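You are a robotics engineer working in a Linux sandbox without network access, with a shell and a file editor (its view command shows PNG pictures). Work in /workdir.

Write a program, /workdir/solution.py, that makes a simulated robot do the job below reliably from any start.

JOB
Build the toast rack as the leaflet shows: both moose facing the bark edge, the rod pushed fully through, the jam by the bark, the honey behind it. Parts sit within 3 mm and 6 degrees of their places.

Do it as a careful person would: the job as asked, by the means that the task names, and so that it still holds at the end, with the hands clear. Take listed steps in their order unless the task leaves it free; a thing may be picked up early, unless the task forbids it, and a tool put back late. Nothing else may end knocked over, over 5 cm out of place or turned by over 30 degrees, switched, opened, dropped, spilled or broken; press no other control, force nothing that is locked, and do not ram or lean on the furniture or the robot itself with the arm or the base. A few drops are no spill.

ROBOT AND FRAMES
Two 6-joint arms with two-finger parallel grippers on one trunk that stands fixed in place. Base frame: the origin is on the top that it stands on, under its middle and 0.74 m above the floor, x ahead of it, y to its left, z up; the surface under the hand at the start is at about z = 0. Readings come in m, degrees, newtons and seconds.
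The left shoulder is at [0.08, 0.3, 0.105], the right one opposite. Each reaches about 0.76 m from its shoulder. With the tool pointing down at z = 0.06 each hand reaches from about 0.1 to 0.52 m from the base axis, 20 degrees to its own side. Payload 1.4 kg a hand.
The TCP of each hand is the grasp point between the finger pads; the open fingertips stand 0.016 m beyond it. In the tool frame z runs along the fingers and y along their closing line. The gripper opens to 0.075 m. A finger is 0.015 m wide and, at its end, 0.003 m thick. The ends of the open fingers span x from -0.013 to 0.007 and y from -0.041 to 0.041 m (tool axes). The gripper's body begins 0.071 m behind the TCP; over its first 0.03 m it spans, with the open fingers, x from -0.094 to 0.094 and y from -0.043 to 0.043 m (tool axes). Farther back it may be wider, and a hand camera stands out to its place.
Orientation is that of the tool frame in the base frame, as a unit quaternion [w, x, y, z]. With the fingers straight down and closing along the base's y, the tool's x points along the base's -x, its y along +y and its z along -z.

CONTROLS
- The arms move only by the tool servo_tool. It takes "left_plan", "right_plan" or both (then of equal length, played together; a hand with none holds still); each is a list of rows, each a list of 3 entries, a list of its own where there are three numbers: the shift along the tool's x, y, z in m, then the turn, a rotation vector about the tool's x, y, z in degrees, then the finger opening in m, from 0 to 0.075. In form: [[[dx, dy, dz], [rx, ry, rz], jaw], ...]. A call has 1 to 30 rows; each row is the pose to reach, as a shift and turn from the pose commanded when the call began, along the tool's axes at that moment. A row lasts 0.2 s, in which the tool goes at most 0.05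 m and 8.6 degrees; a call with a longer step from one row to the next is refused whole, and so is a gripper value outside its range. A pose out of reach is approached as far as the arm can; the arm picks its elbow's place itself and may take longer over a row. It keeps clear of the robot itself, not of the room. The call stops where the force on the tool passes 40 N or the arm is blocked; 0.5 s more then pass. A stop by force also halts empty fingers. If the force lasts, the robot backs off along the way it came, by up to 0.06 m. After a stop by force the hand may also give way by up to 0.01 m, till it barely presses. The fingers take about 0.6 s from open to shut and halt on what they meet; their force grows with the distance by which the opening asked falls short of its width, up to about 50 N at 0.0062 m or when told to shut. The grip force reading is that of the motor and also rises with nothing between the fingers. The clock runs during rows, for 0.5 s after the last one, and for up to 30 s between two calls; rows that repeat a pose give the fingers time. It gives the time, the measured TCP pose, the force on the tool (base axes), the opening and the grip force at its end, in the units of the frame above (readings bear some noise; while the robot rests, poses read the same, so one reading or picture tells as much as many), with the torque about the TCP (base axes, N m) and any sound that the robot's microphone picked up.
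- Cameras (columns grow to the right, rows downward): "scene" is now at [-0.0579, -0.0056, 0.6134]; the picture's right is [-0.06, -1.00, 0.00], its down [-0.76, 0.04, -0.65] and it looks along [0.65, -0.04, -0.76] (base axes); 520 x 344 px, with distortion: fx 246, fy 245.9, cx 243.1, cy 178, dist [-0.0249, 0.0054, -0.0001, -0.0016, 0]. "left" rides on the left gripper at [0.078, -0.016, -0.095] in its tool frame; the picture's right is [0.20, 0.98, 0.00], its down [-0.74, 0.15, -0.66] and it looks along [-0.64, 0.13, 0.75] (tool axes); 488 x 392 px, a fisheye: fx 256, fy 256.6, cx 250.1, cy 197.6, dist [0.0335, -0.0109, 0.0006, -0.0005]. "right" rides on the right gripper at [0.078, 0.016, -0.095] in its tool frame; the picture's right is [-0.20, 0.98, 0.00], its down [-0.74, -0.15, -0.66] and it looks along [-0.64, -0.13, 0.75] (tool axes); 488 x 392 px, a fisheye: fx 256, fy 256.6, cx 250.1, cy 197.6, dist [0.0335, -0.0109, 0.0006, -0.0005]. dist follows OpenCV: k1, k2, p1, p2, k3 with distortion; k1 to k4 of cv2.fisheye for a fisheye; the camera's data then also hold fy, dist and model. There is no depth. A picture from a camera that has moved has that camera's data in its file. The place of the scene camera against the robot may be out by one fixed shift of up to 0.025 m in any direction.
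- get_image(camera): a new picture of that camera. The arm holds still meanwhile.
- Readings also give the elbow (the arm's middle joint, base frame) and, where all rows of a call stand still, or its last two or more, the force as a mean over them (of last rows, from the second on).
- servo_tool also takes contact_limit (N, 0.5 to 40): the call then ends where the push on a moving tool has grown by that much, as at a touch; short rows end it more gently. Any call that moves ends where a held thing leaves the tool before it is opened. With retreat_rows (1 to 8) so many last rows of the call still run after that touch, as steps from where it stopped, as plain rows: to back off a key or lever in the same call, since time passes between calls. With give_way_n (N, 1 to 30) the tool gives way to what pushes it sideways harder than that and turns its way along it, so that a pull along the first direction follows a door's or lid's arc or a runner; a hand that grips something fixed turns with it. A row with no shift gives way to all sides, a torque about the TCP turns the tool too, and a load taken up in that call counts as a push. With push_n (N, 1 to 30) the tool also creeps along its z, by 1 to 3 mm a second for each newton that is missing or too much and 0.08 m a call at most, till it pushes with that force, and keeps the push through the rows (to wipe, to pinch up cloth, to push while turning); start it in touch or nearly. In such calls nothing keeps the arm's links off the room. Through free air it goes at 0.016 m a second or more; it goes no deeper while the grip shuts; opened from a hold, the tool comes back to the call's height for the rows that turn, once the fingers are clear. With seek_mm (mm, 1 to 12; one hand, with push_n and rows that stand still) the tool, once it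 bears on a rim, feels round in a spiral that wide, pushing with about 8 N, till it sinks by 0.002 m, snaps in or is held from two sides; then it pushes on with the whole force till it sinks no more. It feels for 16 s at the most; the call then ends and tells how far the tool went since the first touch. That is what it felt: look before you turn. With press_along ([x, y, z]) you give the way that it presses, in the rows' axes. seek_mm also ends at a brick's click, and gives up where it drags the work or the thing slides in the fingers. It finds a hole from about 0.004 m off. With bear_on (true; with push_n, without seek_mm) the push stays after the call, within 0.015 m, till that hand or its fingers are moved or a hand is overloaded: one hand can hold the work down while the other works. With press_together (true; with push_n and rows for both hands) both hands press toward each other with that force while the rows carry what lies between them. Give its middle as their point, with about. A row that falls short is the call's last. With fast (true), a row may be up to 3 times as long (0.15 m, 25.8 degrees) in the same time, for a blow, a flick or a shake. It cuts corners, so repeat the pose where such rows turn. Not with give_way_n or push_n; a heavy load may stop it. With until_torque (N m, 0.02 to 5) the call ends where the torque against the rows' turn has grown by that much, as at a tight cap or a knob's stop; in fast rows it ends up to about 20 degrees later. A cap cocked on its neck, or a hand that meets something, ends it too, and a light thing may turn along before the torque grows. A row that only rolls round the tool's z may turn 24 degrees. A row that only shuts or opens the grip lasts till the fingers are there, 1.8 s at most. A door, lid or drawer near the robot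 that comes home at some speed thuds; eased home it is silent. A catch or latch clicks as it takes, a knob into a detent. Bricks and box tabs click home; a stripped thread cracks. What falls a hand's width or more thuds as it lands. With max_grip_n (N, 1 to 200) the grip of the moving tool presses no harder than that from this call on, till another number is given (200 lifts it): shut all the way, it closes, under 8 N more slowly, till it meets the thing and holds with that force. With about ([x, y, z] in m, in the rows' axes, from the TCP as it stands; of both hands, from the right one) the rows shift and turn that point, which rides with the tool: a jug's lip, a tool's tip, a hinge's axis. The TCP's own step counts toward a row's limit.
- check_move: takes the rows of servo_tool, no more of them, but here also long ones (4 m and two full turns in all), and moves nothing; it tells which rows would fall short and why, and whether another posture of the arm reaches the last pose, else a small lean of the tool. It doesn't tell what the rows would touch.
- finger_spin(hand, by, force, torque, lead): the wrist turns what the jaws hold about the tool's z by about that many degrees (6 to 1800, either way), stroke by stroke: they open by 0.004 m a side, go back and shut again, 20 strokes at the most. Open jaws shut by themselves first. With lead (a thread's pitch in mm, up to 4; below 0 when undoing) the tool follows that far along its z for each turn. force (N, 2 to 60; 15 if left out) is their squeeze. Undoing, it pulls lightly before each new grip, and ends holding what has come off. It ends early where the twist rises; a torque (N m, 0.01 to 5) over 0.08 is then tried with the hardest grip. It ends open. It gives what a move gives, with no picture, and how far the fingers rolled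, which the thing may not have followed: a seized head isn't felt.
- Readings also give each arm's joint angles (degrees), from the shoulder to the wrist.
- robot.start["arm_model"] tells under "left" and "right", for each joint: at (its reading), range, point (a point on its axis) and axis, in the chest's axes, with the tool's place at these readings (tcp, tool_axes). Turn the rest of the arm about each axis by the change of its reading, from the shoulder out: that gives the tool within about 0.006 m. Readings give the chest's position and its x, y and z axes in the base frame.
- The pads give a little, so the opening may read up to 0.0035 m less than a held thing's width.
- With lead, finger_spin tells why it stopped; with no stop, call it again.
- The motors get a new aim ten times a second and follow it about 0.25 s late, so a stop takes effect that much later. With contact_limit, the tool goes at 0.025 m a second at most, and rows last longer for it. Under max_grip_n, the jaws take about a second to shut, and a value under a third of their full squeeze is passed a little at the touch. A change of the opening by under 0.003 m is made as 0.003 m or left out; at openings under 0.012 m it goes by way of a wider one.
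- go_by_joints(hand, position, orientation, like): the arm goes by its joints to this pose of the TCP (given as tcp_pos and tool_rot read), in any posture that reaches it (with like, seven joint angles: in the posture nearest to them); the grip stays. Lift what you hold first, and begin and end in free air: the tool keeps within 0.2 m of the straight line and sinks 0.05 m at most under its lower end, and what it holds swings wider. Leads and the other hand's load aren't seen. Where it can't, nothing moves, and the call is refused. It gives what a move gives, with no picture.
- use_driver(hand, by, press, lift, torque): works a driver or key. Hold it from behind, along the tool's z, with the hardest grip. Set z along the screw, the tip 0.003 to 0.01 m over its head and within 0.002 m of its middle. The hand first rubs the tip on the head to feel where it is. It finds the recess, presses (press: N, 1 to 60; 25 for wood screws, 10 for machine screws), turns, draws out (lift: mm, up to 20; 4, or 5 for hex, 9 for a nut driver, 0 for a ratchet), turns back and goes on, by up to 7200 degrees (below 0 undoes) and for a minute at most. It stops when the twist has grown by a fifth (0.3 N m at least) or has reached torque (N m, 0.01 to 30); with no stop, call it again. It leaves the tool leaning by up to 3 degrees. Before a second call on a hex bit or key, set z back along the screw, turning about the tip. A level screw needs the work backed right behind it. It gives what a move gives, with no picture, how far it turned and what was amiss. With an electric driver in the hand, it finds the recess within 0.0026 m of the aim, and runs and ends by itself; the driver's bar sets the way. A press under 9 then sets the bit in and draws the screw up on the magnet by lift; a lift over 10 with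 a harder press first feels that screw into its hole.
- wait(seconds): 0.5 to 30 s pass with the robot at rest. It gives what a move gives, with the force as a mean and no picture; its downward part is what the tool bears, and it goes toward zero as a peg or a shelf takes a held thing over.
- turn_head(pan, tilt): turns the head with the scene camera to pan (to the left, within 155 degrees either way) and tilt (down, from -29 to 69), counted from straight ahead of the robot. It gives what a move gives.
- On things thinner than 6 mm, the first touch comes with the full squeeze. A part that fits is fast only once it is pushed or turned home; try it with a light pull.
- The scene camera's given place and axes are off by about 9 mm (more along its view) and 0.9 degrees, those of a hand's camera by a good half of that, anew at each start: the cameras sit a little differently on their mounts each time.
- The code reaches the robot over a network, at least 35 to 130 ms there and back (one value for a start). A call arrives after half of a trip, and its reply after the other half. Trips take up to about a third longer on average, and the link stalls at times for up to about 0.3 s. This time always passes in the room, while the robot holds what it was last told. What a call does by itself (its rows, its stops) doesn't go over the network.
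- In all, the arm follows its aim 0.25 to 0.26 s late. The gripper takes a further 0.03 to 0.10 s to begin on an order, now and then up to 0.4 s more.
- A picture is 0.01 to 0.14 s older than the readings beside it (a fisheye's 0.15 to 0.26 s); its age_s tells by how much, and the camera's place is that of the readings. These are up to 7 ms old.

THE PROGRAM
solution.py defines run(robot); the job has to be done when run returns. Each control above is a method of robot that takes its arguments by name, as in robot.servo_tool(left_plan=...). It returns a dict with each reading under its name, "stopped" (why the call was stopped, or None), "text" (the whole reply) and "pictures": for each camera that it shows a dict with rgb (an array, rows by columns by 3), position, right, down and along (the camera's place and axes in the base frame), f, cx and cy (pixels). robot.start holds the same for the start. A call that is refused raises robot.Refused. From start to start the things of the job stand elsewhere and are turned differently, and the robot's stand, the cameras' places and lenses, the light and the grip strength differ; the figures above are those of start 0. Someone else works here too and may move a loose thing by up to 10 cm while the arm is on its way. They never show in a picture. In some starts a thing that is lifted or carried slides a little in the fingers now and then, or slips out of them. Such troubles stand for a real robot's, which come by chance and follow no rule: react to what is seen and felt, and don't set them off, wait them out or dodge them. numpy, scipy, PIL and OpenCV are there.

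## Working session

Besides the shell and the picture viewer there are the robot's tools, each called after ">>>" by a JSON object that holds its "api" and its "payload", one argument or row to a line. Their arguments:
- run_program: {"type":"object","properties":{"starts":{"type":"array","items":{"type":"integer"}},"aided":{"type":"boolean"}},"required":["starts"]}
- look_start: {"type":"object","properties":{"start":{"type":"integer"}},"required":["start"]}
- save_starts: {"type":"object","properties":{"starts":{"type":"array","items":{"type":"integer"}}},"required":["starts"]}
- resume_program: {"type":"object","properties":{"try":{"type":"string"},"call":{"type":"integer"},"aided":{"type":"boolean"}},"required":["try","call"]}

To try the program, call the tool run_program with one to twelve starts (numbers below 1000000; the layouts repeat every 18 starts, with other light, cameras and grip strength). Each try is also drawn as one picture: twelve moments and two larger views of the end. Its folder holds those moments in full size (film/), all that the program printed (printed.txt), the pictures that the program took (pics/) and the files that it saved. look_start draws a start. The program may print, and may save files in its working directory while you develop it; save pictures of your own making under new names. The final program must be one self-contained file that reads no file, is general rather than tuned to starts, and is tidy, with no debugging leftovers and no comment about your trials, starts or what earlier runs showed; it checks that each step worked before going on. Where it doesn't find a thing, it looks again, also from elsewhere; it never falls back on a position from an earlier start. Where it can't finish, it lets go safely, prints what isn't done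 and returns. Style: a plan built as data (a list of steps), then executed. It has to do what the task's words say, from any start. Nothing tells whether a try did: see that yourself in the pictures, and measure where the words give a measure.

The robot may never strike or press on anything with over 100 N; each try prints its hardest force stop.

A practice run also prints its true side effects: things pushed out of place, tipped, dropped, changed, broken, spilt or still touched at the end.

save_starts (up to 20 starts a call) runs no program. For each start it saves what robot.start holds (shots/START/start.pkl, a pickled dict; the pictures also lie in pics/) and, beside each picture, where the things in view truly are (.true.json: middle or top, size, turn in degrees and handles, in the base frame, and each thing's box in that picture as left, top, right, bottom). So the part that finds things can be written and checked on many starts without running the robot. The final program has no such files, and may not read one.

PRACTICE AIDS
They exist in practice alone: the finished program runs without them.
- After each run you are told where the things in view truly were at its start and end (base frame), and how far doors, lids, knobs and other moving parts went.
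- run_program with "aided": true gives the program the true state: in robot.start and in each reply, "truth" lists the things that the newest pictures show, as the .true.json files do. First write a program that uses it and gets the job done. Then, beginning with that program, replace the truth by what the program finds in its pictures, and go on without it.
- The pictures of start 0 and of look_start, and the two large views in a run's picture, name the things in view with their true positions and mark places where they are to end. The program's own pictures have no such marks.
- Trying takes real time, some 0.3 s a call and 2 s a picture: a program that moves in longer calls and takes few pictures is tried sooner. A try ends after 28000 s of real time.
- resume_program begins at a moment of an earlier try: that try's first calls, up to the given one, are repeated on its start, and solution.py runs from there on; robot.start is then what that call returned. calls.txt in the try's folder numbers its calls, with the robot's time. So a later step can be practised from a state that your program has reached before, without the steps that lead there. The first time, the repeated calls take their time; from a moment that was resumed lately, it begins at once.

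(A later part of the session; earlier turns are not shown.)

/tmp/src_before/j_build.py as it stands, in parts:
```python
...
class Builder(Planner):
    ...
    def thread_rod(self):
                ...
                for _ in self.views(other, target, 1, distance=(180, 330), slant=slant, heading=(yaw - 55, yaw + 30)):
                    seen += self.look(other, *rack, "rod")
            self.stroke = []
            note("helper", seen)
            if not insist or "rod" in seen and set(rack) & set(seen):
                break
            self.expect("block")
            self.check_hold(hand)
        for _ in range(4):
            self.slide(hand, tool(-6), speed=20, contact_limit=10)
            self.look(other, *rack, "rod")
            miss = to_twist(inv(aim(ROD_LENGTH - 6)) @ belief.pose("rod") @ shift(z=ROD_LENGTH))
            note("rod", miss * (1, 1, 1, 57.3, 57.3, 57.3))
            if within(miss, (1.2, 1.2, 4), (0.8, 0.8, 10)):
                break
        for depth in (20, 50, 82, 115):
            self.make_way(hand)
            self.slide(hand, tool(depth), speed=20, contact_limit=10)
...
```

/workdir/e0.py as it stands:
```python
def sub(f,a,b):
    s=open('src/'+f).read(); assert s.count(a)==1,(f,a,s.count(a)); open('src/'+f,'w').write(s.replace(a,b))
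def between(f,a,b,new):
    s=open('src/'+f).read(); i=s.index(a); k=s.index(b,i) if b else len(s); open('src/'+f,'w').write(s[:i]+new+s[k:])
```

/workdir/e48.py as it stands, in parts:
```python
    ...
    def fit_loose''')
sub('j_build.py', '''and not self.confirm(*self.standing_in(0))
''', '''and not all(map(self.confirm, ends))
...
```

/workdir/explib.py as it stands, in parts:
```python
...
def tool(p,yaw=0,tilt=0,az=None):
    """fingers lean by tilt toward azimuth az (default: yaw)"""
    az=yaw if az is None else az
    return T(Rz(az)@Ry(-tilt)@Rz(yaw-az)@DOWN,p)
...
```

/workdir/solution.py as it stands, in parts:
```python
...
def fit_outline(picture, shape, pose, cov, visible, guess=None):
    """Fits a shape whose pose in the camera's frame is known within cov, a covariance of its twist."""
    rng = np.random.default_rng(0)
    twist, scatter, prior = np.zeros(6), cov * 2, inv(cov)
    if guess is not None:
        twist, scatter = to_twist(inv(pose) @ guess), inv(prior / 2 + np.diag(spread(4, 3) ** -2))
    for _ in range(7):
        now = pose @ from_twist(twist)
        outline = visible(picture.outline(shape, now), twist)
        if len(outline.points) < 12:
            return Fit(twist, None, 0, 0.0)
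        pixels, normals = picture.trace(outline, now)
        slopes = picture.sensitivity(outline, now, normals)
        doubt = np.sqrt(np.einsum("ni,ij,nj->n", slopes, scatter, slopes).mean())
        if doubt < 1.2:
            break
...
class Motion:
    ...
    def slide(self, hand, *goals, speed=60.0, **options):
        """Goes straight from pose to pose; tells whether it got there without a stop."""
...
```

```bash
cd /workdir && python - <<'E'
from e0 import *
sub('j_build.py','''        for _ in range(4):
            self.slide(hand, tool(-6), speed=20, contact_limit=10)''','''        for _ in range(7):
            self.slide(hand, tool(-6), speed=20, contact_limit=10)''')
E
./build.sh final && python unused.py; wc solution.py; sed -n 1,330p solution.py
```

```text
global _
def run
local outline eye
undefined set()
lines 2250 longest 152
  2250  14355 121273 solution.py
"""Builds the toast rack: panels into the block, the rod through them, the jars into the wells.

Lengths are millimetres, poses are 4 x 4 matrices, and twists are (shift, rotation vector).
The hand cameras fit outlines of the known parts; one Kalman filter turns those fits into the
places of the parts and the errors of the arms.
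"""
from collections import Counter, deque, namedtuple
from contextlib import suppress
from copy import copy
from itertools import islice, product

import cv2
import numpy as np
from numpy.linalg import inv, norm
from scipy.sparse.csgraph import dijkstra
from scipy.spatial.transform import Rotation

HANDS = ("left", "right")


class Trouble(Exception):
    """A step did not work."""


class NoWay(Trouble):
    """A hand cannot get to where it should."""


# ---------------------------------------------------------------- geometry

def frame(rotation=np.eye(3), origin=(0, 0, 0)):
    """Poses from rotations and origins, either of which may be a stack."""
    rotation, origin = np.asarray(rotation, float), np.asarray(origin, float)
    pose = np.zeros(np.broadcast_shapes(rotation.shape[:-2], origin.shape[:-1]) + (4, 4))
    pose[..., :3, :3], pose[..., :3, 3], pose[..., 3, 3] = rotation, origin, 1
    return pose


def shift(x=0.0, y=0.0, z=0.0):
    return frame(origin=np.stack(np.broadcast_arrays(x, y, z), -1))


def turn(axis, degrees):
    angle = np.radians(degrees)
    i, j = {"x": (1, 2), "y": (2, 0), "z": (0, 1)}[axis]
    pose = frame(origin=np.zeros(np.shape(angle) + (3,)))
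    pose[..., i, i] = pose[..., j, j] = np.cos(angle)
    pose[..., j, i], pose[..., i, j] = np.sin(angle), -np.sin(angle)
    return pose


def from_twist(twist):
    twist = np.asarray(twist, float)
    return frame(Rotation.from_rotvec(twist[..., 3:]).as_matrix(), twist[..., :3])


def to_twist(pose):
    return np.concatenate([pose[..., :3, 3], Rotation.from_matrix(pose[..., :3, :3]).as_rotvec()], -1)


def adjoint(pose):
    """Takes a twist in the axes of the pose to the axes that the pose is given in."""
    rotation = pose[:3, :3]
    return np.block([[rotation, np.cross(pose[:3, 3], rotation.T).T], [np.zeros((3, 3)), rotation]])


def apply(pose, points):
    return np.asarray(points, float) @ np.swapaxes(pose[..., :3, :3], -1, -2) + pose[..., None, :3, 3]


def unit(vectors):
    return vectors / (norm(vectors, axis=-1, keepdims=True) + 1e-12)


def spread(millimetres, degrees):
    """Standard deviations of a twist."""
    return np.r_[np.broadcast_to(millimetres, 3), np.radians(np.broadcast_to(degrees, 3))]


def within(twists, millimetres, degrees):
    return (np.abs(twists) < spread(millimetres, degrees)).all(-1)


def combinations(*choices):
    """The columns of a table of all combinations of the choices."""
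    return np.array([np.hstack(row) for row in product(*choices)]).T


def along(corners, spacing, closed=True):
    """Points and directions at the middles of equal pieces of the sides of a polygon."""
    corners = np.asarray(corners, float)
    points, directions = [], []
    for a, b in zip(corners, np.roll(corners, -1, 0) if closed else corners[1:]):
        count = max(1, round(norm(b - a) / spacing))
        points += [a + (b - a) * (k + 0.5) / count for k in range(count)]
        directions += [unit(b - a)] * count
    return np.array(points), np.array(directions)


DOWN = turn("y", 180)


# ---------------------------------------------------------------- shapes

PALE, DARK, GREEN, BROWN, RED, YELLOW, AMBER, SCARLET = range(8)

# Each tone as a mix of the logarithms of red, green and blue; it is about 1 higher on a thing than around it.
TONES = np.float32([(0.8, 0.9, 0.3), (-0.571, -0.643, -0.214), (-2.5, 2.5, 0), (2.5, -4.167, 0), (2, -2, 0), (-6, 10, -4),
                    (0, 2.5, -2.5), (1.5, -0.5, 0)])

Outline = namedtuple("Outline", "points directions outward tones")


def subset(outline, keep):
    return Outline(*(column[keep] for column in outline))


class Section:
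    """Signed distance to a plane polygon."""

    def __init__(self, corners):
        corners = np.asarray(corners, float)
        self.low, self.high = corners.min(0) - 40, corners.max(0) + 40
        image = np.zeros(((self.high - self.low) * 2 + 2).astype(int)[::-1], np.uint8)
        cv2.fillPoly(image, [np.round((corners - self.low) * 2).astype(np.int32)], 1)
        outside, inside = (cv2.distanceTransform(part, cv2.DIST_L2, 5) for part in (1 - image, image))
        self.field = (outside - inside) / 2

    def distance(self, u, v):
        near_u, near_v = np.clip(u, self.low[0], self.high[0]), np.clip(v, self.low[1], self.high[1])
        inner = self.field[((near_v - self.low[1]) * 2 + 0.5).astype(int), ((near_u - self.low[0]) * 2 + 0.5).astype(int)]
        return inner + np.hypot(u - near_u, v - near_v)


class Solid:
    """A polyhedron made of rings of corners, joined by quadrilaterals and capped at both ends."""

    convex = False

    def __init__(self, rings, tones):
        self.corners = rings.reshape(-1, 3)
        self.middle = (self.corners.min(0) + self.corners.max(0)) / 2
        self.radius = norm(self.corners - self.middle, axis=1).max()
        self.tones, self.colour = set(tones), tones[-1]
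        index = np.arange(len(self.corners)).reshape(rings.shape[:2])
        onward = np.roll(index, -1, 1)
        bands = np.stack([index[:-1], onward[:-1], onward[1:], index[1:]], -1).reshape(-1, 4)
        self.faces = [index[0, ::-1], index[-1], *bands]
        self.centres = np.array([self.corners[face].mean(0) for face in self.faces])
        normals = np.array([np.cross(self.corners[f], self.corners[np.roll(f, -1)]).sum(0) for f in self.faces])
        self.normals = unit(normals) * np.sign((normals * self.centres).sum())
        sides = {}
        for number, face in enumerate(self.faces):
            for a, b in zip(face, np.roll(face, -1)):
                sides.setdefault((min(a, b), max(a, b)), []).append(number)
        columns = []
        for (a, b), pair in sides.items():
            points, directions = along(self.corners[[a, b]], 2.0, closed=False)
            count = len(points)
            columns.append((points, directions, np.tile(pair, (count, 1)), np.full(count, tones[a // rings.shape[1]])))
        self.points, self.directions, self.sides, self.point_tones = map(np.concatenate, zip(*columns))
        self.cloud = self.points[np.unique(self.points // 8, axis=0, return_index=True)[1]]

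    def front(self, eye):
        """Which faces are turned to the eye; a cap that is seen at a graze only mirrors the room, and does not count."""
        return (self.normals * unit(eye - self.centres)).sum(1) > 0.17 * (np.arange(len(self.faces)) < 2)

    def outline(self, eye):
        """The edges that part faces turned to the eye from the others."""
        rim = np.not_equal(*self.front(eye)[self.sides].T)
        outward = unit(np.cross(self.directions[rim], self.points[rim] - eye))
        outward *= np.sign((outward * self.normals[self.sides[rim]].sum(1)).sum(1))[:, None]
        return Outline(self.points[rim], self.directions[rim], outward, self.point_tones[rim])


class Prism(Solid):
    """A polygon in x and z, drawn out along y."""

    def __init__(self, corners, width, tone):
        self.polygon, self.width, self.section = np.array(corners, float), width, Section(corners)
        ring = np.concatenate([np.linspace(a, b, int(norm(b - a) // 25) + 1, endpoint=False)
                               for a, b in zip(self.polygon, np.roll(self.polygon, -1, 0))])
        super().__init__(np.array([np.insert(ring, 1, y, 1) for y in (-width / 2, width / 2)]), [tone] * 2)

    def distance(self, points):
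        flat = self.section.distance(points[..., 0], points[..., 2])
        side = np.abs(points[..., 1]) - self.width / 2
        return np.hypot(np.maximum(flat, 0), np.maximum(side, 0)) + np.minimum(np.maximum(flat, side), 0)


class Lathe(Solid):
    """A profile of (radius, z, tone), turned about z."""

    def __init__(self, profile):
        radii, heights, tones = np.array(profile).T
        self.section = Section(np.c_[np.r_[radii, -radii[::-1]], np.r_[heights, heights[::-1]]])
        angles = np.arange(32) * np.pi / 16
        rings = [np.c_[r * np.cos(angles), r * np.sin(angles), np.full(32, z)] for r, z in zip(radii, heights)]
        super().__init__(np.array(rings), tones.astype(int))

    def distance(self, points):
        return self.section.distance(np.hypot(points[..., 0], points[..., 1]), points[..., 2])


class Jar(Lathe):
    """A jar, known by its outline and by the seam under its lid, where a tone falls off upward or downward."""

    convex = True

    def __init__(self, body, lid, seam, sense):
        super().__init__([(19.3, -24.5, body), (21.3, -22.3, body), (21.3, 15.5, lid), (21.3, 24.5, lid)])
        self.colour = body
        ring = np.c_[np.cos(np.arange(48) * np.pi / 24), np.sin(np.arange(48) * np.pi / 24), np.zeros(48)]
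        self.seam = Outline(ring * 21.2 + (0, 0, 15.3), np.cross(ring, (0, 0, 1)), np.tile((0, 0, sense), (48, 1)), np.full(48, seam))

    def outline(self, eye):
        """From close above only the lid counts, for there the glass mirrors what is around it."""
        facing = (unit(eye - self.seam.points) * self.seam.points * (1, 1, 0)).sum(1) > 5
        outline = Outline(*map(np.concatenate, zip(super().outline(eye), subset(self.seam, facing))))
        return subset(outline, outline.points[:, 2] > 14) if 0.7 * norm(eye) < eye[2] < 150 else outline


class Rimmed(Prism):
    """A pale thing, known by the rims in the plane of its top: holes run clockwise, its border the other way."""

    convex = True

    def __init__(self, corners, width, top, rims):
        super().__init__(corners, width, PALE)
        rims = [along(rim, 3.5 if np.ptp(rim, axis=0).max() < 50 else 8.0) for rim in rims]
        points, directions = (np.insert(np.concatenate(column), 2, 0, 1) for column in zip(*rims))
        directions = directions @ top[:3, :3].T
        self.rims = Outline(apply(top, points), directions, np.cross(directions, top[:3, 2]), np.full(len(points), PALE))

    def outline(self, eye):
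        return self.rims


# ---------------------------------------------------------------- the kit

BOX = np.array([(1, 1), (1, -1), (-1, -1), (-1, 1)])
RING = np.c_[np.cos(np.arange(36) * np.pi / 18), -np.sin(np.arange(36) * np.pi / 18)]


def slot_rim(slot):
    return apply(slot, np.insert(BOX * (20.75, 3.8), 2, 0, 1))[:, :2]


# Block: the origin is the middle of its top, x leads away from the bark and y towards the wells.
BLOCK_HEIGHT, WELL_DEPTH, PITCH = 34.0, 14.0, 26.0
SLOTS = [shift(1.0, 42.5 - PITCH * k) for k in range(7)]
WELLS = {"jam": (-28.1, 97.6), "honey": (30.0, 97.6)}
BLOCK = Rimmed([(-59, 0), (-59, -BLOCK_HEIGHT), (61, -BLOCK_HEIGHT), (61, 0)], 265.0, shift(),
                [*map(slot_rim, SLOTS), *(RING * 22.5 + well for well in WELLS.values()), BOX[::-1] * (59.6, 132.1) + (1, 0)])

# Parts boards: the origin is the middle of the underside, and two rails with two seats each run along y.
SEATS = [shift(x, y, 26.5) @ turn("z", -90) for x in (5, 90) for y in (57.8, -57.8)]
BOARD = Rimmed([(-125, 0), (125, 0), (125, 10), (103, 10), (103, 26), (77, 26), (77, 10), (18, 10), (18, 26),
                 (-8, 26), (-8, 10), (-125, 10)], 230.0, shift(z=26), [*map(slot_rim, SEATS)])

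# Leaflet: the origin is the middle of its lower edge, and it leans back along x.
LEAFLET = Rimmed([(0, 0), (193, 0), (159, 265)], 420.0, turn("y", -59), [BOX[::-1] * (154.5, 210) + (154.5, 0)])

# Panels: the origin is the middle of the root of the tab, x leads away from the head and z up.
TAB_WIDTH, TAB_DEPTH, THICKNESS, HOLE_HEIGHT = 40.0, 14.0, 6.0, 12.0


def panel(figure, tone):
    half = TAB_WIDTH / 2
    foot = [(-40, 22), (-40, 0), (-half, 0), (-half, -TAB_DEPTH), (half, -TAB_DEPTH), (half, 0), (40, 0), (40, 22)]
    return Prism(foot + figure, THICKNESS, tone)


def fir(top):
    tiers = [(36.7, 0.0), (15.3, 0.36), (28.1, 0.338), (9.5, 0.67), (19.2, 0.649), (0.9, 1.0)]
    side = [(x, 22 + part * (top - 22)) for x, part in tiers]
    return panel(side + [(-x, z) for x, z in side[::-1]], GREEN)


MOOSE = panel([(32.5, 22), (31.7, 42.9), (37.4, 55), (29.4, 59.3), (7.6, 58), (-6.1, 62.2), (-14.3, 68.9), (-11.5, 74.5),
               (-0.7, 73.2), (10.1, 78.4), (11.5, 85.2), (4.8, 80.3), (2.1, 87.9), (-2, 80.4), (-6, 89.3), (-10.1, 81),
               (-15.5, 89.3), (-16.7, 78.5), (-23.6, 78.4), (-25, 89.3), (-29, 82.5), (-35.7, 90.4), (-34.4, 78.7),
               (-27.6, 73.2), (-37, 63.6), (-34.4, 58.4), (-26.6, 59.5), (-22.2, 42.1), (-22.1, 22)], BROWN)
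SMALL_FIR, MEDIUM_FIR, TALL_FIR = fir(78.0), fir(98.0), fir(118.0)

# Rod: the origin is the inner face of the knob, and z leads to the point.
ROD_LENGTH, KNOB_LENGTH = 172.0, 22.0
ROD = Lathe([(7.5, -KNOB_LENGTH, BROWN), (9, 1.5 - KNOB_LENGTH, BROWN), (9, 0, BROWN),
             *((3.8, z, AMBER) for z in (0, 40, 80, 120, ROD_LENGTH - 9)), (1.1, ROD_LENGTH, AMBER)])

# Jars: the origin is the middle, and z leads to the lid.
JAR_HEIGHT = 49.0
JARS = {"jam": Jar(RED, RED, SCARLET, -1), "honey": Jar(AMBER, YELLOW, RED, 1)}

# What each board brings, and where on it.
PACKING = {
    "moose board": {"first moose": (MOOSE, SEATS[0]), "second moose": (MOOSE, SEATS[1]), "tall fir": (TALL_FIR, SEATS[3])},
    "fir board": {"first small fir": (SMALL_FIR, SEATS[0]), "second small fir": (SMALL_FIR, SEATS[1]),
                  "first medium fir": (MEDIUM_FIR, SEATS[2]), "second medium fir": (MEDIUM_FIR, SEATS[3]),
                  "rod": (ROD, shift(-95, -75, 27) @ turn("x", -90))},
}
PARTS = {name: shape for packing in PACKING.values() for name, (shape, _) in packing.items()} | JARS

# Where a thing is to stand: what carries it, and its pose there.
Place = namedtuple("Place", "parent local")

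LINE_UP = (MOOSE, SMALL_FIR, MEDIUM_FIR, TALL_FIR, MEDIUM_FIR, SMALL_FIR, MOOSE)
ROD_HOME = Place("block", SLOTS[-1] @ shift(0, -THICKNESS / 2, HOLE_HEIGHT) @ turn("x", -90))


def rod_at(depth):
    """The place of the rod with its point so far past the face of the last moose."""
    return Place("block", ROD_HOME.local @ shift(z=depth - ROD_LENGTH))


def well_of(name):
    return Place("block", shift(*WELLS[name], JAR_HEIGHT / 2 - WELL_DEPTH))


# ---------------------------------------------------------------- arms and hands

# One finger, with y counted outward from its pad: elbow, knee, tip outside, tip inside, heel, far edge.
FINGER = np.array([(6.9, 24.5, -52.9), (6.9, 7.4, -12.0), (6.8, 2.6, 15.4), (5.7, 0.3, 16.1), (-7.9, -0.4, 11.5),
                   (-53.6, 2.6, -38.9)])
FINGER_ROOT = np.array([(7, 5.5, -66), (7, 25.5, -66), (-70, 5.5, -71), (-66, 25.5, -71)])
OPEN = 75.0


class Fingers:
    """The outline of a hand's fingers as its own camera sees them."""
```

>>> {"api": "run_program", "payload": {
  "starts": [116,117,118,119,120,121,122,123,124,125,126,127]
}}

```text
start 116: the program ran to its end; ended at 722 s after 426 calls; force stops 0; side effects: none; picture: runs/039_start116/film.png
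truly, at the start (base frame, m): slotted maple block middle [0.347, 0.022, 0.017], turned -93.0 degrees; moose end panel middle [0.34, 0.348, 0.065], turned -90.0 degrees; small fir divider middle [0.323, -0.201, 0.058], turned -86.0 degrees; medium fir divider middle [0.408, -0.195, 0.068], turned -86.0 degrees; tall fir divider middle [0.425, 0.232, 0.078], turned -90.0 degrees; medium fir divider middle [0.415, -0.311, 0.068], turned -86.0 degrees; small fir divider middle [0.331, -0.316, 0.058], turned -86.0 degrees; moose end panel middle [0.34, 0.232, 0.065], turned -90.0 degrees; brass tie rod middle [0.228, -0.265, 0.027], turned -86.0 degrees; mini honey jar middle [0.17, 0.143, 0.025], turned 77.0 degrees; moose parts board middle [0.335, 0.29, 0.013], turned -90.0 degrees; fir parts board middle [0.322, -0.259, 0.014], turned -86.0 degrees; leaflet middle [0.598, 0.026, 0.133], turned -87.0 degrees; cracker pack middle [0.28, -0.637, 0.011], turned -88.0 degrees; marshmallow pack middle [0.18, -0.653, 0.012], turned -94.0 degrees
truly, at the end (base frame, m): slotted maple block middle [0.347, 0.022, 0.017], turned -93.0 degrees; moose end panel middle [0.351, 0.064, 0.073], turned -4.0 degrees; small fir divider middle [0.343, -0.065, 0.066], turned 177.0 degrees; medium fir divider middle [0.345, -0.039, 0.076], turned 177.0 degrees; tall fir divider middle [0.346, -0.013, 0.086], turned 177.0 degrees; medium fir divider middle [0.347, 0.013, 0.076], turned -3.0 degrees; small fir divider middle [0.349, 0.039, 0.066], turned -4.0 degrees; moose end panel middle [0.341, -0.091, 0.073], turned -3.0 degrees; brass tie rod middle [0.346, -0.019, 0.044], turned -93.0 degrees; mini jam jar middle [0.324, 0.12, 0.045], turned 168.0 degrees; mini honey jar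 middle [0.384, 0.117, 0.045], turned 140.0 degrees; fir parts board middle [0.322, -0.259, 0.014], turned -86.0 degrees; moose parts board middle [0.335, 0.29, 0.013], turned -90.0 degrees; cracker pack middle [0.28, -0.637, 0.011], turned -88.0 degrees; marshmallow pack middle [0.18, -0.653, 0.012], turned -94.0 degrees; milk chocolate middle [0.095, -0.655, 0.008], turned -87.0 degrees
The toast rack is built.

start 117: the program ran to its end; ended at 689 s after 456 calls; force stops 0; side effects: none; picture: runs/039_start117/film.png
truly, at the start (base frame, m): slotted maple block middle [0.339, 0.203, 0.017], turned -97.0 degrees; moose end panel middle [0.327, 0.557, 0.065], turned -93.0 degrees; small fir divider middle [0.355, -0.02, 0.058], turned -92.0 degrees; medium fir divider middle [0.44, -0.023, 0.068], turned -92.0 degrees; tall fir divider middle [0.405, 0.436, 0.078], turned -93.0 degrees; medium fir divider middle [0.436, -0.139, 0.068], turned -92.0 degrees; small fir divider middle [0.351, -0.135, 0.058], turned -92.0 degrees; moose end panel middle [0.32, 0.441, 0.065], turned -93.0 degrees; brass tie rod middle [0.254, -0.073, 0.027], turned -92.0 degrees; mini jam jar middle [0.195, 0.64, 0.029], turned -146.0 degrees; mini honey jar middle [0.202, 0.415, 0.035], turned 132.0 degrees; moose parts board middle [0.319, 0.499, 0.013], turned -93.0 degrees; cracker pack middle [0.28, -0.437, 0.011], turned -88.0 degrees; fir parts board middle [0.348, -0.077, 0.014], turned -92.0 degrees; marshmallow pack middle [0.18, -0.453, 0.012], turned -94.0 degrees; brown pizza box left lid wing middle [0.383, -0.562, 0.002], turned to 0.0 degrees (shut 90.0, open 0.0)
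truly, at the end (base frame, m): slotted maple block middle [0.339, 0.203, 0.017], turned -97.0 degrees; moose end panel middle [0.326, 0.091, 0.073], turned -7.0 degrees; small fir divider middle [0.342, 0.219, 0.066], turned -7.0 degrees; medium fir divider middle [0.339, 0.194, 0.076], turned -7.0 degrees; tall fir divider middle [0.336, 0.168, 0.086], turned 173.0 degrees; medium fir divider middle [0.333, 0.142, 0.076], turned -7.0 degrees; small fir divider middle [0.329, 0.117, 0.066], turned -7.0 degrees; moose end panel middle [0.346, 0.245, 0.073], turned -7.0 degrees; brass tie rod middle [0.335, 0.162, 0.044], turned -97.0 degrees; mini jam jar middle [0.324, 0.304, 0.045], turned -172.0 degrees; mini honey jar middle [0.381, 0.295, 0.045], turned 94.0 degrees; cracker pack middle [0.28, -0.437, 0.011], turned -88.0 degrees; marshmallow pack middle [0.18, -0.453, 0.012], turned -94.0 degrees; moose parts board middle [0.319, 0.499, 0.013], turned -93.0 degrees; brown pizza box left back ear middle [0.276, -0.552, 0.002], turned to 0.0 degrees (shut 90.0, open 0.0); milk chocolate middle [0.095, -0.455, 0.008], turned -87.0 degrees
truly, parts that move: brown pizza box left lid wing turns from 90 (shut) to 0 (open) degrees: 0 at the start, 0 to 0 on the way, 0 at the end; brown pizza box left back ear turns from 90 (shut) to 0 (open) degrees: 0 at the start, 0 to 0 on the way, 0 at the end; brown pizza box left side turns from 90 (shut) to 0 (open) degrees: 0 at the start, 0 to 0 on the way, 0 at the end
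The toast rack is built.

start 118: the program ran to its end; ended at 1150 s after 671 calls; force stops 0; side effects: none; picture: runs/039_start118/film.png
truly, at the start (base frame, m): slotted maple block middle [0.343, 0.008, 0.017], turned -72.0 degrees; moose end panel middle [0.357, 0.348, 0.065], turned -91.0 degrees; small fir divider middle [0.353, -0.216, 0.058], turned -88.0 degrees; medium fir divider middle [0.438, -0.213, 0.068], turned -88.0 degrees; tall fir divider middle [0.439, 0.23, 0.078], turned -91.0 degrees; medium fir divider middle [0.442, -0.329, 0.068], turned -88.0 degrees; small fir divider middle [0.358, -0.332, 0.058], turned -88.0 degrees; moose end panel middle [0.354, 0.232, 0.065], turned -91.0 degrees; brass tie rod middle [0.256, -0.278, 0.027], turned -88.0 degrees; mini jam jar middle [0.157, 0.266, 0.025], turned -161.0 degrees; mini honey jar middle [0.273, 0.407, 0.035], turned -129.0 degrees; fir parts board middle [0.35, -0.274, 0.014], turned -88.0 degrees; moose parts board middle [0.351, 0.291, 0.013], turned -91.0 degrees; leaflet middle [0.599, 0.009, 0.133], turned -88.0 degrees; cracker pack middle [0.28, -0.637, 0.011], turned -88.0 degrees; marshmallow pack middle [0.18, -0.653, 0.012], turned -94.0 degrees
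truly, at the end (base frame, m): slotted maple block middle [0.343, 0.008, 0.017], turned -72.0 degrees; moose end panel middle [0.331, 0.048, 0.073], turned 18.0 degrees; small fir divider middle [0.371, -0.075, 0.066], turned -162.0 degrees; medium fir divider middle [0.363, -0.05, 0.076], turned -162.0 degrees; tall fir divider middle [0.355, -0.026, 0.086], turned -162.0 degrees; medium fir divider middle [0.347, 0.0, 0.076], turned 18.0 degrees; small fir divider middle [0.339, 0.024, 0.066], turned 17.0 degrees; moose end panel middle [0.378, -0.1, 0.073], turned 18.0 degrees; brass tie rod middle [0.356, -0.031, 0.044], turned -72.0 degrees; mini jam jar middle [0.287, 0.092, 0.045], turned -124.0 degrees; mini honey jar middle [0.342, 0.11, 0.045], turned -130.0 degrees; moose parts board middle [0.351, 0.291, 0.013], turned -91.0 degrees; fir parts board middle [0.35, -0.274, 0.014], turned -88.0 degrees; cracker pack middle [0.28, -0.637, 0.011], turned -88.0 degrees; marshmallow pack middle [0.18, -0.653, 0.012], turned -94.0 degrees; milk chocolate middle [0.095, -0.655, 0.008], turned -87.0 degrees
Setback at 'find the parts': the jam was not found
Setback at 'find the parts': the jam was not found
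The toast rack is built.

start 119: the program ran to its end; ended at 640 s after 419 calls; force stops 0; side effects: none; picture: runs/039_start119/film.png
truly, at the start (base frame, m): slotted maple block middle [0.315, 0.115, 0.017], turned -90.0 degrees; moose end panel middle [0.33, 0.454, 0.065], turned -89.0 degrees; small fir divider middle [0.332, -0.11, 0.058], turned -83.0 degrees; medium fir divider middle [0.416, -0.1, 0.068], turned -83.0 degrees; tall fir divider middle [0.417, 0.34, 0.078], turned -89.0 degrees; medium fir divider middle [0.43, -0.215, 0.068], turned -83.0 degrees; small fir divider middle [0.346, -0.225, 0.058], turned -83.0 degrees; moose end panel middle [0.332, 0.338, 0.065], turned -89.0 degrees; brass tie rod middle [0.24, -0.179, 0.027], turned -83.0 degrees; mini jam jar middle [0.212, 0.242, 0.025], turned 87.0 degrees; mini honey jar middle [0.474, 0.379, 0.029], turned 134.0 degrees; moose parts board middle [0.326, 0.396, 0.013], turned -89.0 degrees; fir parts board middle [0.334, -0.168, 0.014], turned -83.0 degrees; cracker pack middle [0.28, -0.537, 0.011], turned -88.0 degrees; marshmallow pack middle [0.18, -0.553, 0.012], turned -94.0 degrees; brown pizza box left lid wing middle [0.383, -0.662, 0.002], turned to 0.0 degrees (shut 90.0, open 0.0)
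truly, at the end (base frame, m): slotted maple block middle [0.315, 0.115, 0.017], turned -90.0 degrees; moose end panel middle [0.315, 0.002, 0.073], turned 0.0 degrees; small fir divider middle [0.317, 0.131, 0.066], turned -1.0 degrees; medium fir divider middle [0.316, 0.106, 0.076], turned 0.0 degrees; tall fir divider middle [0.316, 0.08, 0.086], turned 180.0 degrees; medium fir divider middle [0.315, 0.054, 0.076], turned 0.0 degrees; small fir divider middle [0.315, 0.028, 0.066], turned 180.0 degrees; moose end panel middle [0.316, 0.157, 0.073], turned 0.0 degrees; brass tie rod middle [0.316, 0.074, 0.044], turned -91.0 degrees; mini jam jar middle [0.288, 0.212, 0.045], turned 138.0 degrees; mini honey jar middle [0.346, 0.213, 0.045], turned 126.0 degrees; moose parts board middle [0.326, 0.396, 0.013], turned -89.0 degrees; cracker pack middle [0.28, -0.537, 0.011], turned -88.0 degrees; marshmallow pack middle [0.18, -0.553, 0.012], turned -94.0 degrees; fir parts board middle [0.334, -0.168, 0.014], turned -83.0 degrees; milk chocolate middle [0.095, -0.555, 0.008], turned -87.0 degrees
truly, parts that move: brown pizza box left lid wing turns from 90 (shut) to 0 (open) degrees: 0 at the start, 0 to 0 on the way, 0 at the end; brown pizza box left back ear turns from 90 (shut) to 0 (open) degrees: 0 at the start, 0 to 0 on the way, 0 at the end
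The toast rack is built.

start 120: the program ran to its end; ended at 693 s after 448 calls; force stops 0; side effects: none; picture: runs/039_start120/film.png
truly, at the start (base frame, m): slotted maple block middle [0.336, 0.046, 0.017], turned -94.0 degrees; moose end panel middle [0.34, 0.398, 0.065], turned -90.0 degrees; small fir divider middle [0.34, -0.164, 0.058], turned -90.0 degrees; medium fir divider middle [0.425, -0.164, 0.068], turned -90.0 degrees; tall fir divider middle [0.425, 0.282, 0.078], turned -90.0 degrees; medium fir divider middle [0.425, -0.28, 0.068], turned -90.0 degrees; small fir divider middle [0.34, -0.28, 0.058], turned -90.0 degrees; moose end panel middle [0.34, 0.282, 0.065], turned -90.0 degrees; brass tie rod middle [0.241, -0.222, 0.027], turned -90.0 degrees; mini jam jar middle [0.146, 0.177, 0.025], turned 58.0 degrees; mini honey jar middle [0.46, 0.187, 0.025], turned 160.0 degrees; moose parts board middle [0.335, 0.34, 0.013], turned -90.0 degrees; fir parts board middle [0.335, -0.222, 0.014], turned -90.0 degrees; leaflet middle [0.615, 0.052, 0.133], turned -92.0 degrees; cracker pack middle [0.28, -0.587, 0.011], turned -88.0 degrees; brown pizza box left lid wing middle [0.383, -0.712, 0.002], turned to 0.0 degrees (shut 90.0, open 0.0)
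truly, at the end (base frame, m): slotted maple block middle [0.336, 0.046, 0.017], turned -94.0 degrees; moose end panel middle [0.34, 0.088, 0.073], turned -4.0 degrees; small fir divider middle [0.331, -0.041, 0.066], turned 176.0 degrees; medium fir divider middle [0.333, -0.015, 0.076], turned 176.0 degrees; tall fir divider middle [0.335, 0.011, 0.086], turned -4.0 degrees; medium fir divider middle [0.336, 0.037, 0.076], turned 176.0 degrees; small fir divider middle [0.338, 0.062, 0.066], turned 175.0 degrees; moose end panel middle [0.329, -0.067, 0.073], turned -4.0 degrees; brass tie rod middle [0.335, 0.005, 0.044], turned -94.0 degrees; mini jam jar middle [0.315, 0.145, 0.045], turned 124.0 degrees; mini honey jar middle [0.372, 0.142, 0.045], turned -84.0 degrees; moose parts board middle [0.335, 0.34, 0.013], turned -90.0 degrees; fir parts board middle [0.335, -0.222, 0.014], turned -90.0 degrees; cracker pack middle [0.28, -0.587, 0.011], turned -88.0 degrees; marshmallow pack middle [0.18, -0.603, 0.012], turned -94.0 degrees; milk chocolate middle [0.095, -0.605, 0.008], turned -87.0 degrees
truly, parts that move: brown pizza box left lid wing turns from 90 (shut) to 0 (open) degrees: 0 at the start, 0 to 0 on the way, 0 at the end; brown pizza box left back ear turns from 90 (shut) to 0 (open) degrees: 0 at the start, 0 to 0 on the way, 0 at the end; brown pizza box left side turns from 90 (shut) to 0 (open) degrees: 0 at the start, 0 to 0 on the way, 0 at the end
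The toast rack is built.

start 121: the program ran to its end; ended at 820 s after 507 calls; force stops 0; side effects: none; picture: runs/039_start121/film.png
truly, at the start (base frame, m): slotted maple block middle [0.332, 0.011, 0.017], turned -64.0 degrees; moose end panel middle [0.34, 0.351, 0.065], turned -90.0 degrees; small fir divider middle [0.33, -0.216, 0.058], turned -86.0 degrees; medium fir divider middle [0.415, -0.21, 0.068], turned -86.0 degrees; tall fir divider middle [0.426, 0.235, 0.078], turned -90.0 degrees; medium fir divider middle [0.422, -0.326, 0.068], turned -86.0 degrees; small fir divider middle [0.337, -0.331, 0.058], turned -86.0 degrees; moose end panel middle [0.341, 0.235, 0.065], turned -90.0 degrees; brass tie rod middle [0.235, -0.28, 0.027], turned -86.0 degrees; mini jam jar middle [0.264, 0.204, 0.035], turned -145.0 degrees; mini honey jar middle [0.383, 0.31, 0.035], turned -177.0 degrees; moose parts board middle [0.336, 0.293, 0.013], turned -90.0 degrees; fir parts board middle [0.329, -0.274, 0.014], turned -86.0 degrees; leaflet middle [0.6, 0.004, 0.133], turned -95.0 degrees; cracker pack middle [0.28, -0.637, 0.011], turned -88.0 degrees; marshmallow pack middle [0.18, -0.653, 0.012], turned -94.0 degrees
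truly, at the end (base frame, m): slotted maple block middle [0.331, 0.014, 0.017], turned -64.0 degrees; moose end panel middle [0.313, 0.053, 0.073], turned 26.0 degrees; small fir divider middle [0.37, -0.063, 0.066], turned -154.0 degrees; medium fir divider middle [0.359, -0.04, 0.076], turned -154.0 degrees; tall fir divider middle [0.348, -0.017, 0.086], turned -154.0 degrees; medium fir divider middle [0.336, 0.007, 0.076], turned 26.0 degrees; small fir divider middle [0.325, 0.029, 0.066], turned 26.0 degrees; moose end panel middle [0.381, -0.087, 0.073], turned 26.0 degrees; brass tie rod middle [0.35, -0.022, 0.044], turned -64.0 degrees; mini jam jar middle [0.263, 0.091, 0.045], turned -101.0 degrees; mini honey jar middle [0.315, 0.115, 0.045], turned 158.0 degrees; moose parts board middle [0.336, 0.293, 0.013], turned -90.0 degrees; fir parts board middle [0.329, -0.274, 0.014], turned -86.0 degrees; cracker pack middle [0.28, -0.637, 0.011], turned -88.0 degrees; marshmallow pack middle [0.18, -0.653, 0.012], turned -94.0 degrees; milk chocolate middle [0.095, -0.655, 0.008], turned -87.0 degrees
Setback at 'thread the rod through the panels': the rod caught on a panel
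The toast rack is built.

start 122: the program ran to its end; ended at 637 s after 392 calls; force stops 0; side effects: none; picture: runs/039_start122/film.png
truly, at the start (base frame, m): slotted maple block middle [0.338, 0.009, 0.017], turned -88.0 degrees; moose end panel middle [0.34, 0.348, 0.065], turned -90.0 degrees; small fir divider middle [0.342, -0.211, 0.058], turned -90.0 degrees; medium fir divider middle [0.427, -0.21, 0.068], turned -90.0 degrees; tall fir divider middle [0.425, 0.232, 0.078], turned -90.0 degrees; medium fir divider middle [0.427, -0.326, 0.068], turned -90.0 degrees; small fir divider middle [0.342, -0.327, 0.058], turned -90.0 degrees; moose end panel middle [0.34, 0.232, 0.065], turned -90.0 degrees; brass tie rod middle [0.243, -0.269, 0.027], turned -90.0 degrees; mini jam jar middle [0.265, 0.391, 0.035], turned -41.0 degrees; mini honey jar middle [0.209, 0.074, 0.025], turned 106.0 degrees; moose parts board middle [0.335, 0.29, 0.013], turned -90.0 degrees; fir parts board middle [0.337, -0.269, 0.014], turned -90.0 degrees; leaflet middle [0.611, -0.012, 0.133], turned -90.0 degrees; cracker pack middle [0.28, -0.637, 0.011], turned -88.0 degrees; marshmallow pack middle [0.18, -0.653, 0.012], turned -94.0 degrees
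truly, at the end (base frame, m): slotted maple block middle [0.338, 0.009, 0.017], turned -88.0 degrees; moose end panel middle [0.338, 0.051, 0.073], turned 2.0 degrees; small fir divider middle [0.343, -0.078, 0.066], turned -178.0 degrees; medium fir divider middle [0.342, -0.052, 0.076], turned -178.0 degrees; tall fir divider middle [0.341, -0.026, 0.086], turned -178.0 degrees; medium fir divider middle [0.34, 0.0, 0.076], turned 2.0 degrees; small fir divider middle [0.339, 0.026, 0.066], turned 2.0 degrees; moose end panel middle [0.344, -0.104, 0.073], turned 2.0 degrees; brass tie rod middle [0.341, -0.032, 0.044], turned -88.0 degrees; mini jam jar middle [0.306, 0.105, 0.045], turned 29.0 degrees; mini honey jar middle [0.365, 0.107, 0.045], turned 95.0 degrees; fir parts board middle [0.337, -0.269, 0.014], turned -90.0 degrees; moose parts board middle [0.335, 0.29, 0.013], turned -90.0 degrees; cracker pack middle [0.28, -0.637, 0.011], turned -88.0 degrees; marshmallow pack middle [0.18, -0.653, 0.012], turned -94.0 degrees; milk chocolate middle [0.095, -0.655, 0.008], turned -87.0 degrees
The toast rack is built.

start 123: the program ran to its end; ended at 701 s after 444 calls; force stops 0; side effects: none; picture: runs/039_start123/film.png
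truly, at the start (base frame, m): slotted maple block middle [0.306, 0.121, 0.017], turned -87.0 degrees; moose end panel middle [0.34, 0.448, 0.065], turned -90.0 degrees; small fir divider middle [0.324, -0.11, 0.058], turned -100.0 degrees; medium fir divider middle [0.408, -0.124, 0.068], turned -100.0 degrees; tall fir divider middle [0.425, 0.332, 0.078], turned -90.0 degrees; medium fir divider middle [0.388, -0.239, 0.068], turned -100.0 degrees; small fir divider middle [0.305, -0.224, 0.058], turned -100.0 degrees; moose end panel middle [0.34, 0.332, 0.065], turned -90.0 degrees; brass tie rod middle [0.216, -0.151, 0.027], turned -100.0 degrees; mini jam jar middle [0.36, 0.538, 0.025], turned -35.0 degrees; mini honey jar middle [0.458, 0.158, 0.025], turned 33.0 degrees; moose parts board middle [0.335, 0.39, 0.013], turned -90.0 degrees; fir parts board middle [0.309, -0.166, 0.014], turned -100.0 degrees; cracker pack middle [0.28, -0.537, 0.011], turned -88.0 degrees; leaflet middle [0.614, 0.075, 0.133], turned -92.0 degrees; brown pizza box left lid wing middle [0.383, -0.662, 0.002], turned to 0.0 degrees (shut 90.0, open 0.0)
truly, at the end (base frame, m): slotted maple block middle [0.306, 0.121, 0.017], turned -87.0 degrees; moose end panel middle [0.312, 0.008, 0.073], turned 3.0 degrees; small fir divider middle [0.306, 0.137, 0.066], turned 3.0 degrees; medium fir divider middle [0.31, 0.059, 0.076], turned -177.0 degrees; tall fir divider middle [0.309, 0.085, 0.086], turned -177.0 degrees; medium fir divider middle [0.308, 0.111, 0.076], turned -177.0 degrees; small fir divider middle [0.311, 0.033, 0.066], turned -177.0 degrees; moose end panel middle [0.305, 0.163, 0.073], turned 3.0 degrees; brass tie rod middle [0.309, 0.079, 0.044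], turned -87.0 degrees; mini jam jar middle [0.274, 0.216, 0.045], turned -113.0 degrees; mini honey jar middle [0.332, 0.22, 0.045], turned 106.0 degrees; moose parts board middle [0.335, 0.39, 0.013], turned -90.0 degrees; cracker pack middle [0.28, -0.537, 0.011], turned -88.0 degrees; marshmallow pack middle [0.18, -0.553, 0.012], turned -94.0 degrees; fir parts board middle [0.309, -0.166, 0.014], turned -100.0 degrees; milk chocolate middle [0.095, -0.555, 0.008], turned -87.0 degrees
truly, parts that move: brown pizza box left lid wing turns from 90 (shut) to 0 (open) degrees: 0 at the start, 0 to 0 on the way, 0 at the end; brown pizza box left back ear turns from 90 (shut) to 0 (open) degrees: 0 at the start, 0 to 0 on the way, 0 at the end; brown pizza box left side turns from 90 (shut) to 0 (open) degrees: 0 at the start, 0 to 0 on the way, 0 at the end
The toast rack is built.

start 124: the program ran to its end; ended at 713 s after 438 calls; force stops 0; side effects: none; picture: runs/039_start124/film.png
truly, at the start (base frame, m): slotted maple block middle [0.338, 0.009, 0.017], turned -84.0 degrees; moose end panel middle [0.349, 0.337, 0.065], turned -90.0 degrees; small fir divider middle [0.329, -0.215, 0.058], turned -88.0 degrees; medium fir divider middle [0.414, -0.211, 0.068], turned -88.0 degrees; tall fir divider middle [0.435, 0.221, 0.078], turned -90.0 degrees; medium fir divider middle [0.419, -0.327, 0.068], turned -88.0 degrees; small fir divider middle [0.334, -0.331, 0.058], turned -88.0 degrees; moose end panel middle [0.35, 0.221, 0.065], turned -90.0 degrees; brass tie rod middle [0.233, -0.277, 0.027], turned -88.0 degrees; mini jam jar middle [0.298, 0.361, 0.035], turned 76.0 degrees; mini honey jar middle [0.172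, 0.194, 0.022], turned -96.0 degrees; moose parts board middle [0.345, 0.279, 0.013], turned -90.0 degrees; fir parts board middle [0.327, -0.273, 0.014], turned -88.0 degrees; leaflet middle [0.605, 0.007, 0.133], turned -90.0 degrees; cracker pack middle [0.28, -0.637, 0.011], turned -88.0 degrees; marshmallow pack middle [0.18, -0.653, 0.012], turned -94.0 degrees
truly, at the end (base frame, m): slotted maple block middle [0.338, 0.009, 0.017], turned -84.0 degrees; moose end panel middle [0.335, 0.051, 0.073], turned 6.0 degrees; small fir divider middle [0.348, -0.078, 0.066], turned -174.0 degrees; medium fir divider middle [0.346, -0.052, 0.076], turned -174.0 degrees; tall fir divider middle [0.343, -0.026, 0.086], turned 6.0 degrees; medium fir divider middle [0.34, 0.0, 0.076], turned 6.0 degrees; small fir divider middle [0.338, 0.025, 0.066], turned 5.0 degrees; moose end panel middle [0.351, -0.104, 0.073], turned 6.0 degrees; brass tie rod middle [0.343, -0.032, 0.044], turned -85.0 degrees; mini jam jar middle [0.302, 0.104, 0.045], turned 132.0 degrees; mini honey jar middle [0.359, 0.109, 0.045], turned 42.0 degrees; moose parts board middle [0.345, 0.279, 0.013], turned -90.0 degrees; fir parts board middle [0.327, -0.273, 0.014], turned -88.0 degrees; cracker pack middle [0.28, -0.637, 0.011], turned -88.0 degrees; marshmallow pack middle [0.18, -0.653, 0.012], turned -94.0 degrees; milk chocolate middle [0.095, -0.655, 0.008], turned -87.0 degrees
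The toast rack is built.

start 125: the program ran to its end; ended at 674 s after 430 calls; force stops 0; side effects: none; picture: runs/039_start125/film.png
truly, at the start (base frame, m): slotted maple block middle [0.303, 0.013, 0.017], turned -92.0 degrees; moose end panel middle [0.338, 0.357, 0.065], turned -90.0 degrees; small fir divider middle [0.336, -0.209, 0.058], turned -96.0 degrees; medium fir divider middle [0.421, -0.219, 0.068], turned -96.0 degrees; tall fir divider middle [0.422, 0.241, 0.078], turned -90.0 degrees; medium fir divider middle [0.408, -0.334, 0.068], turned -96.0 degrees; small fir divider middle [0.323, -0.325, 0.058], turned -96.0 degrees; moose end panel middle [0.337, 0.241, 0.065], turned -90.0 degrees; brass tie rod middle [0.231, -0.256, 0.027], turned -96.0 degrees; mini jam jar middle [0.479, 0.292, 0.025], turned 141.0 degrees; mini honey jar middle [0.455, 0.014, 0.025], turned 64.0 degrees; moose parts board middle [0.333, 0.299, 0.013], turned -90.0 degrees; fir parts board middle [0.325, -0.267, 0.014], turned -96.0 degrees; leaflet middle [0.6, -0.003, 0.133], turned -90.0 degrees; cracker pack middle [0.28, -0.637, 0.011], turned -88.0 degrees
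truly, at the end (base frame, m): slotted maple block middle [0.303, 0.013, 0.017], turned -92.0 degrees; moose end panel middle [0.306, 0.056, 0.073], turned -2.0 degrees; small fir divider middle [0.302, -0.074, 0.066], turned 178.0 degrees; medium fir divider middle [0.303, -0.048, 0.076], turned 178.0 degrees; tall fir divider middle [0.304, -0.022, 0.086], turned 178.0 degrees; medium fir divider middle [0.304, 0.004, 0.076], turned -2.0 degrees; small fir divider middle [0.305, 0.03, 0.066], turned 178.0 degrees; moose end panel middle [0.301, -0.1, 0.073], turned -2.0 degrees; brass tie rod middle [0.304, -0.028, 0.044], turned -91.0 degrees; mini jam jar middle [0.279, 0.112, 0.045], turned 67.0 degrees; mini honey jar middle [0.336, 0.11, 0.045], turned 80.0 degrees; fir parts board middle [0.325, -0.267, 0.014], turned -96.0 degrees; moose parts board middle [0.333, 0.299, 0.013], turned -90.0 degrees; cracker pack middle [0.28, -0.637, 0.011], turned -88.0 degrees; marshmallow pack middle [0.18, -0.653, 0.012], turned -94.0 degrees; milk chocolate middle [0.095, -0.655, 0.008], turned -87.0 degrees
The toast rack is built.

start 126: the program ran to its end; ended at 846 s after 524 calls; force stops 0; side effects: none; picture: runs/039_start126/film.png
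truly, at the start (base frame, m): slotted maple block middle [0.34, -0.002, 0.017], turned -85.0 degrees; moose end panel middle [0.346, 0.351, 0.065], turned -87.0 degrees; small fir divider middle [0.34, -0.219, 0.058], turned -86.0 degrees; medium fir divider middle [0.425, -0.214, 0.068], turned -86.0 degrees; tall fir divider middle [0.437, 0.24, 0.078], turned -87.0 degrees; medium fir divider middle [0.432, -0.33, 0.068], turned -86.0 degrees; small fir divider middle [0.347, -0.335, 0.058], turned -86.0 degrees; moose end panel middle [0.352, 0.236, 0.065], turned -87.0 degrees; brass tie rod middle [0.244, -0.284, 0.027], turned -86.0 degrees; mini jam jar middle [0.177, 0.186, 0.025], turned -101.0 degrees; mini honey jar middle [0.299, 0.381, 0.035], turned -130.0 degrees; moose parts board middle [0.344, 0.293, 0.013], turned -87.0 degrees; fir parts board middle [0.339, -0.278, 0.014], turned -86.0 degrees; leaflet middle [0.597, 0.001, 0.133], turned -91.0 degrees; cracker pack middle [0.28, -0.637, 0.011], turned -88.0 degrees; marshmallow pack middle [0.18, -0.653, 0.012], turned -94.0 degrees
truly, at the end (base frame, m): slotted maple block middle [0.34, -0.002, 0.017], turned -85.0 degrees; moose end panel middle [0.337, 0.04, 0.073], turned 5.0 degrees; small fir divider middle [0.349, -0.089, 0.066], turned -175.0 degrees; medium fir divider middle [0.347, -0.064, 0.076], turned -175.0 degrees; tall fir divider middle [0.344, -0.037, 0.086], turned 5.0 degrees; medium fir divider middle [0.342, -0.012, 0.076], turned 5.0 degrees; small fir divider middle [0.34, 0.014, 0.066], turned 5.0 degrees; moose end panel middle [0.351, -0.115, 0.073], turned 5.0 degrees; brass tie rod middle [0.344, -0.043, 0.044], turned -85.0 degrees; mini jam jar middle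 [0.304, 0.092, 0.045], turned -28.0 degrees; mini honey jar middle [0.362, 0.098, 0.045], turned -175.0 degrees; moose parts board middle [0.344, 0.293, 0.013], turned -87.0 degrees; fir parts board middle [0.339, -0.278, 0.014], turned -86.0 degrees; cracker pack middle [0.28, -0.637, 0.011], turned -88.0 degrees; marshmallow pack middle [0.18, -0.653, 0.012], turned -94.0 degrees; milk chocolate middle [0.095, -0.655, 0.008], turned -87.0 degrees
Setback at 'set the jam into the well by the bark': the jam was not where it had been
Setback at 'set the jam into the well by the bark': the jam slipped out of the left hand
The toast rack is built.

start 127: the program ran to its end; ended at 712 s after 443 calls; force stops 0; side effects: none; picture: runs/039_start127/film.png
truly, at the start (base frame, m): slotted maple block middle [0.275, 0.168, 0.017], turned -97.0 degrees; moose end panel middle [0.29, 0.498, 0.065], turned -90.0 degrees; small fir divider middle [0.271, -0.069, 0.058], turned -96.0 degrees; medium fir divider middle [0.356, -0.078, 0.068], turned -96.0 degrees; tall fir divider middle [0.375, 0.382, 0.078], turned -90.0 degrees; medium fir divider middle [0.344, -0.193, 0.068], turned -96.0 degrees; small fir divider middle [0.259, -0.184, 0.058], turned -96.0 degrees; moose end panel middle [0.29, 0.382, 0.065], turned -90.0 degrees; brass tie rod middle [0.166, -0.116, 0.027], turned -96.0 degrees; mini jam jar middle [0.222, 0.419, 0.035], turned 60.0 degrees; mini honey jar middle [0.434, 0.419, 0.029], turned -171.0 degrees; moose parts board middle [0.285, 0.44, 0.013], turned -90.0 degrees; fir parts board middle [0.26, -0.126, 0.014], turned -96.0 degrees; cracker pack middle [0.23, -0.487, 0.011], turned -88.0 degrees; brown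 pizza box left lid wing middle [0.333, -0.612, 0.002], turned to 0.0 degrees (shut 90.0, open 0.0); marshmallow pack middle [0.13, -0.503, 0.012], turned -94.0 degrees
truly, at the end (base frame, m): slotted maple block middle [0.275, 0.168, 0.017], turned -97.0 degrees; moose end panel middle [0.263, 0.056, 0.073], turned -7.0 degrees; small fir divider middle [0.278, 0.184, 0.066], turned -7.0 degrees; medium fir divider middle [0.269, 0.107, 0.076], turned -7.0 degrees; tall fir divider middle [0.272, 0.133, 0.086], turned 173.0 degrees; medium fir divider middle [0.276, 0.159, 0.076], turned 173.0 degrees; small fir divider middle [0.266, 0.082, 0.066], turned 173.0 degrees; moose end panel middle [0.282, 0.211, 0.073], turned -7.0 degrees; brass tie rod middle [0.272, 0.127, 0.044], turned -97.0 degrees; mini jam jar middle [0.259, 0.268, 0.045], turned 14.0 degrees; mini honey jar middle [0.317, 0.262, 0.045], turned -156.0 degrees; moose parts board middle [0.285, 0.44, 0.013], turned -90.0 degrees; cracker pack middle [0.23, -0.487, 0.011], turned -88.0 degrees; marshmallow pack middle [0.13, -0.503, 0.012], turned -94.0 degrees; brown pizza box left back ear middle [0.226, -0.602, 0.002], turned to 0.0 degrees (shut 90.0, open 0.0); fir parts board middle [0.26, -0.126, 0.014], turned -96.0 degrees
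truly, parts that move: brown pizza box left lid wing turns from 90 (shut) to 0 (open) degrees: 0 at the start, 0 to 0 on the way, 0 at the end; brown pizza box left back ear turns from 90 (shut) to 0 (open) degrees: 0 at the start, 0 to 0 on the way, 0 at the end
The toast rack is built.
```

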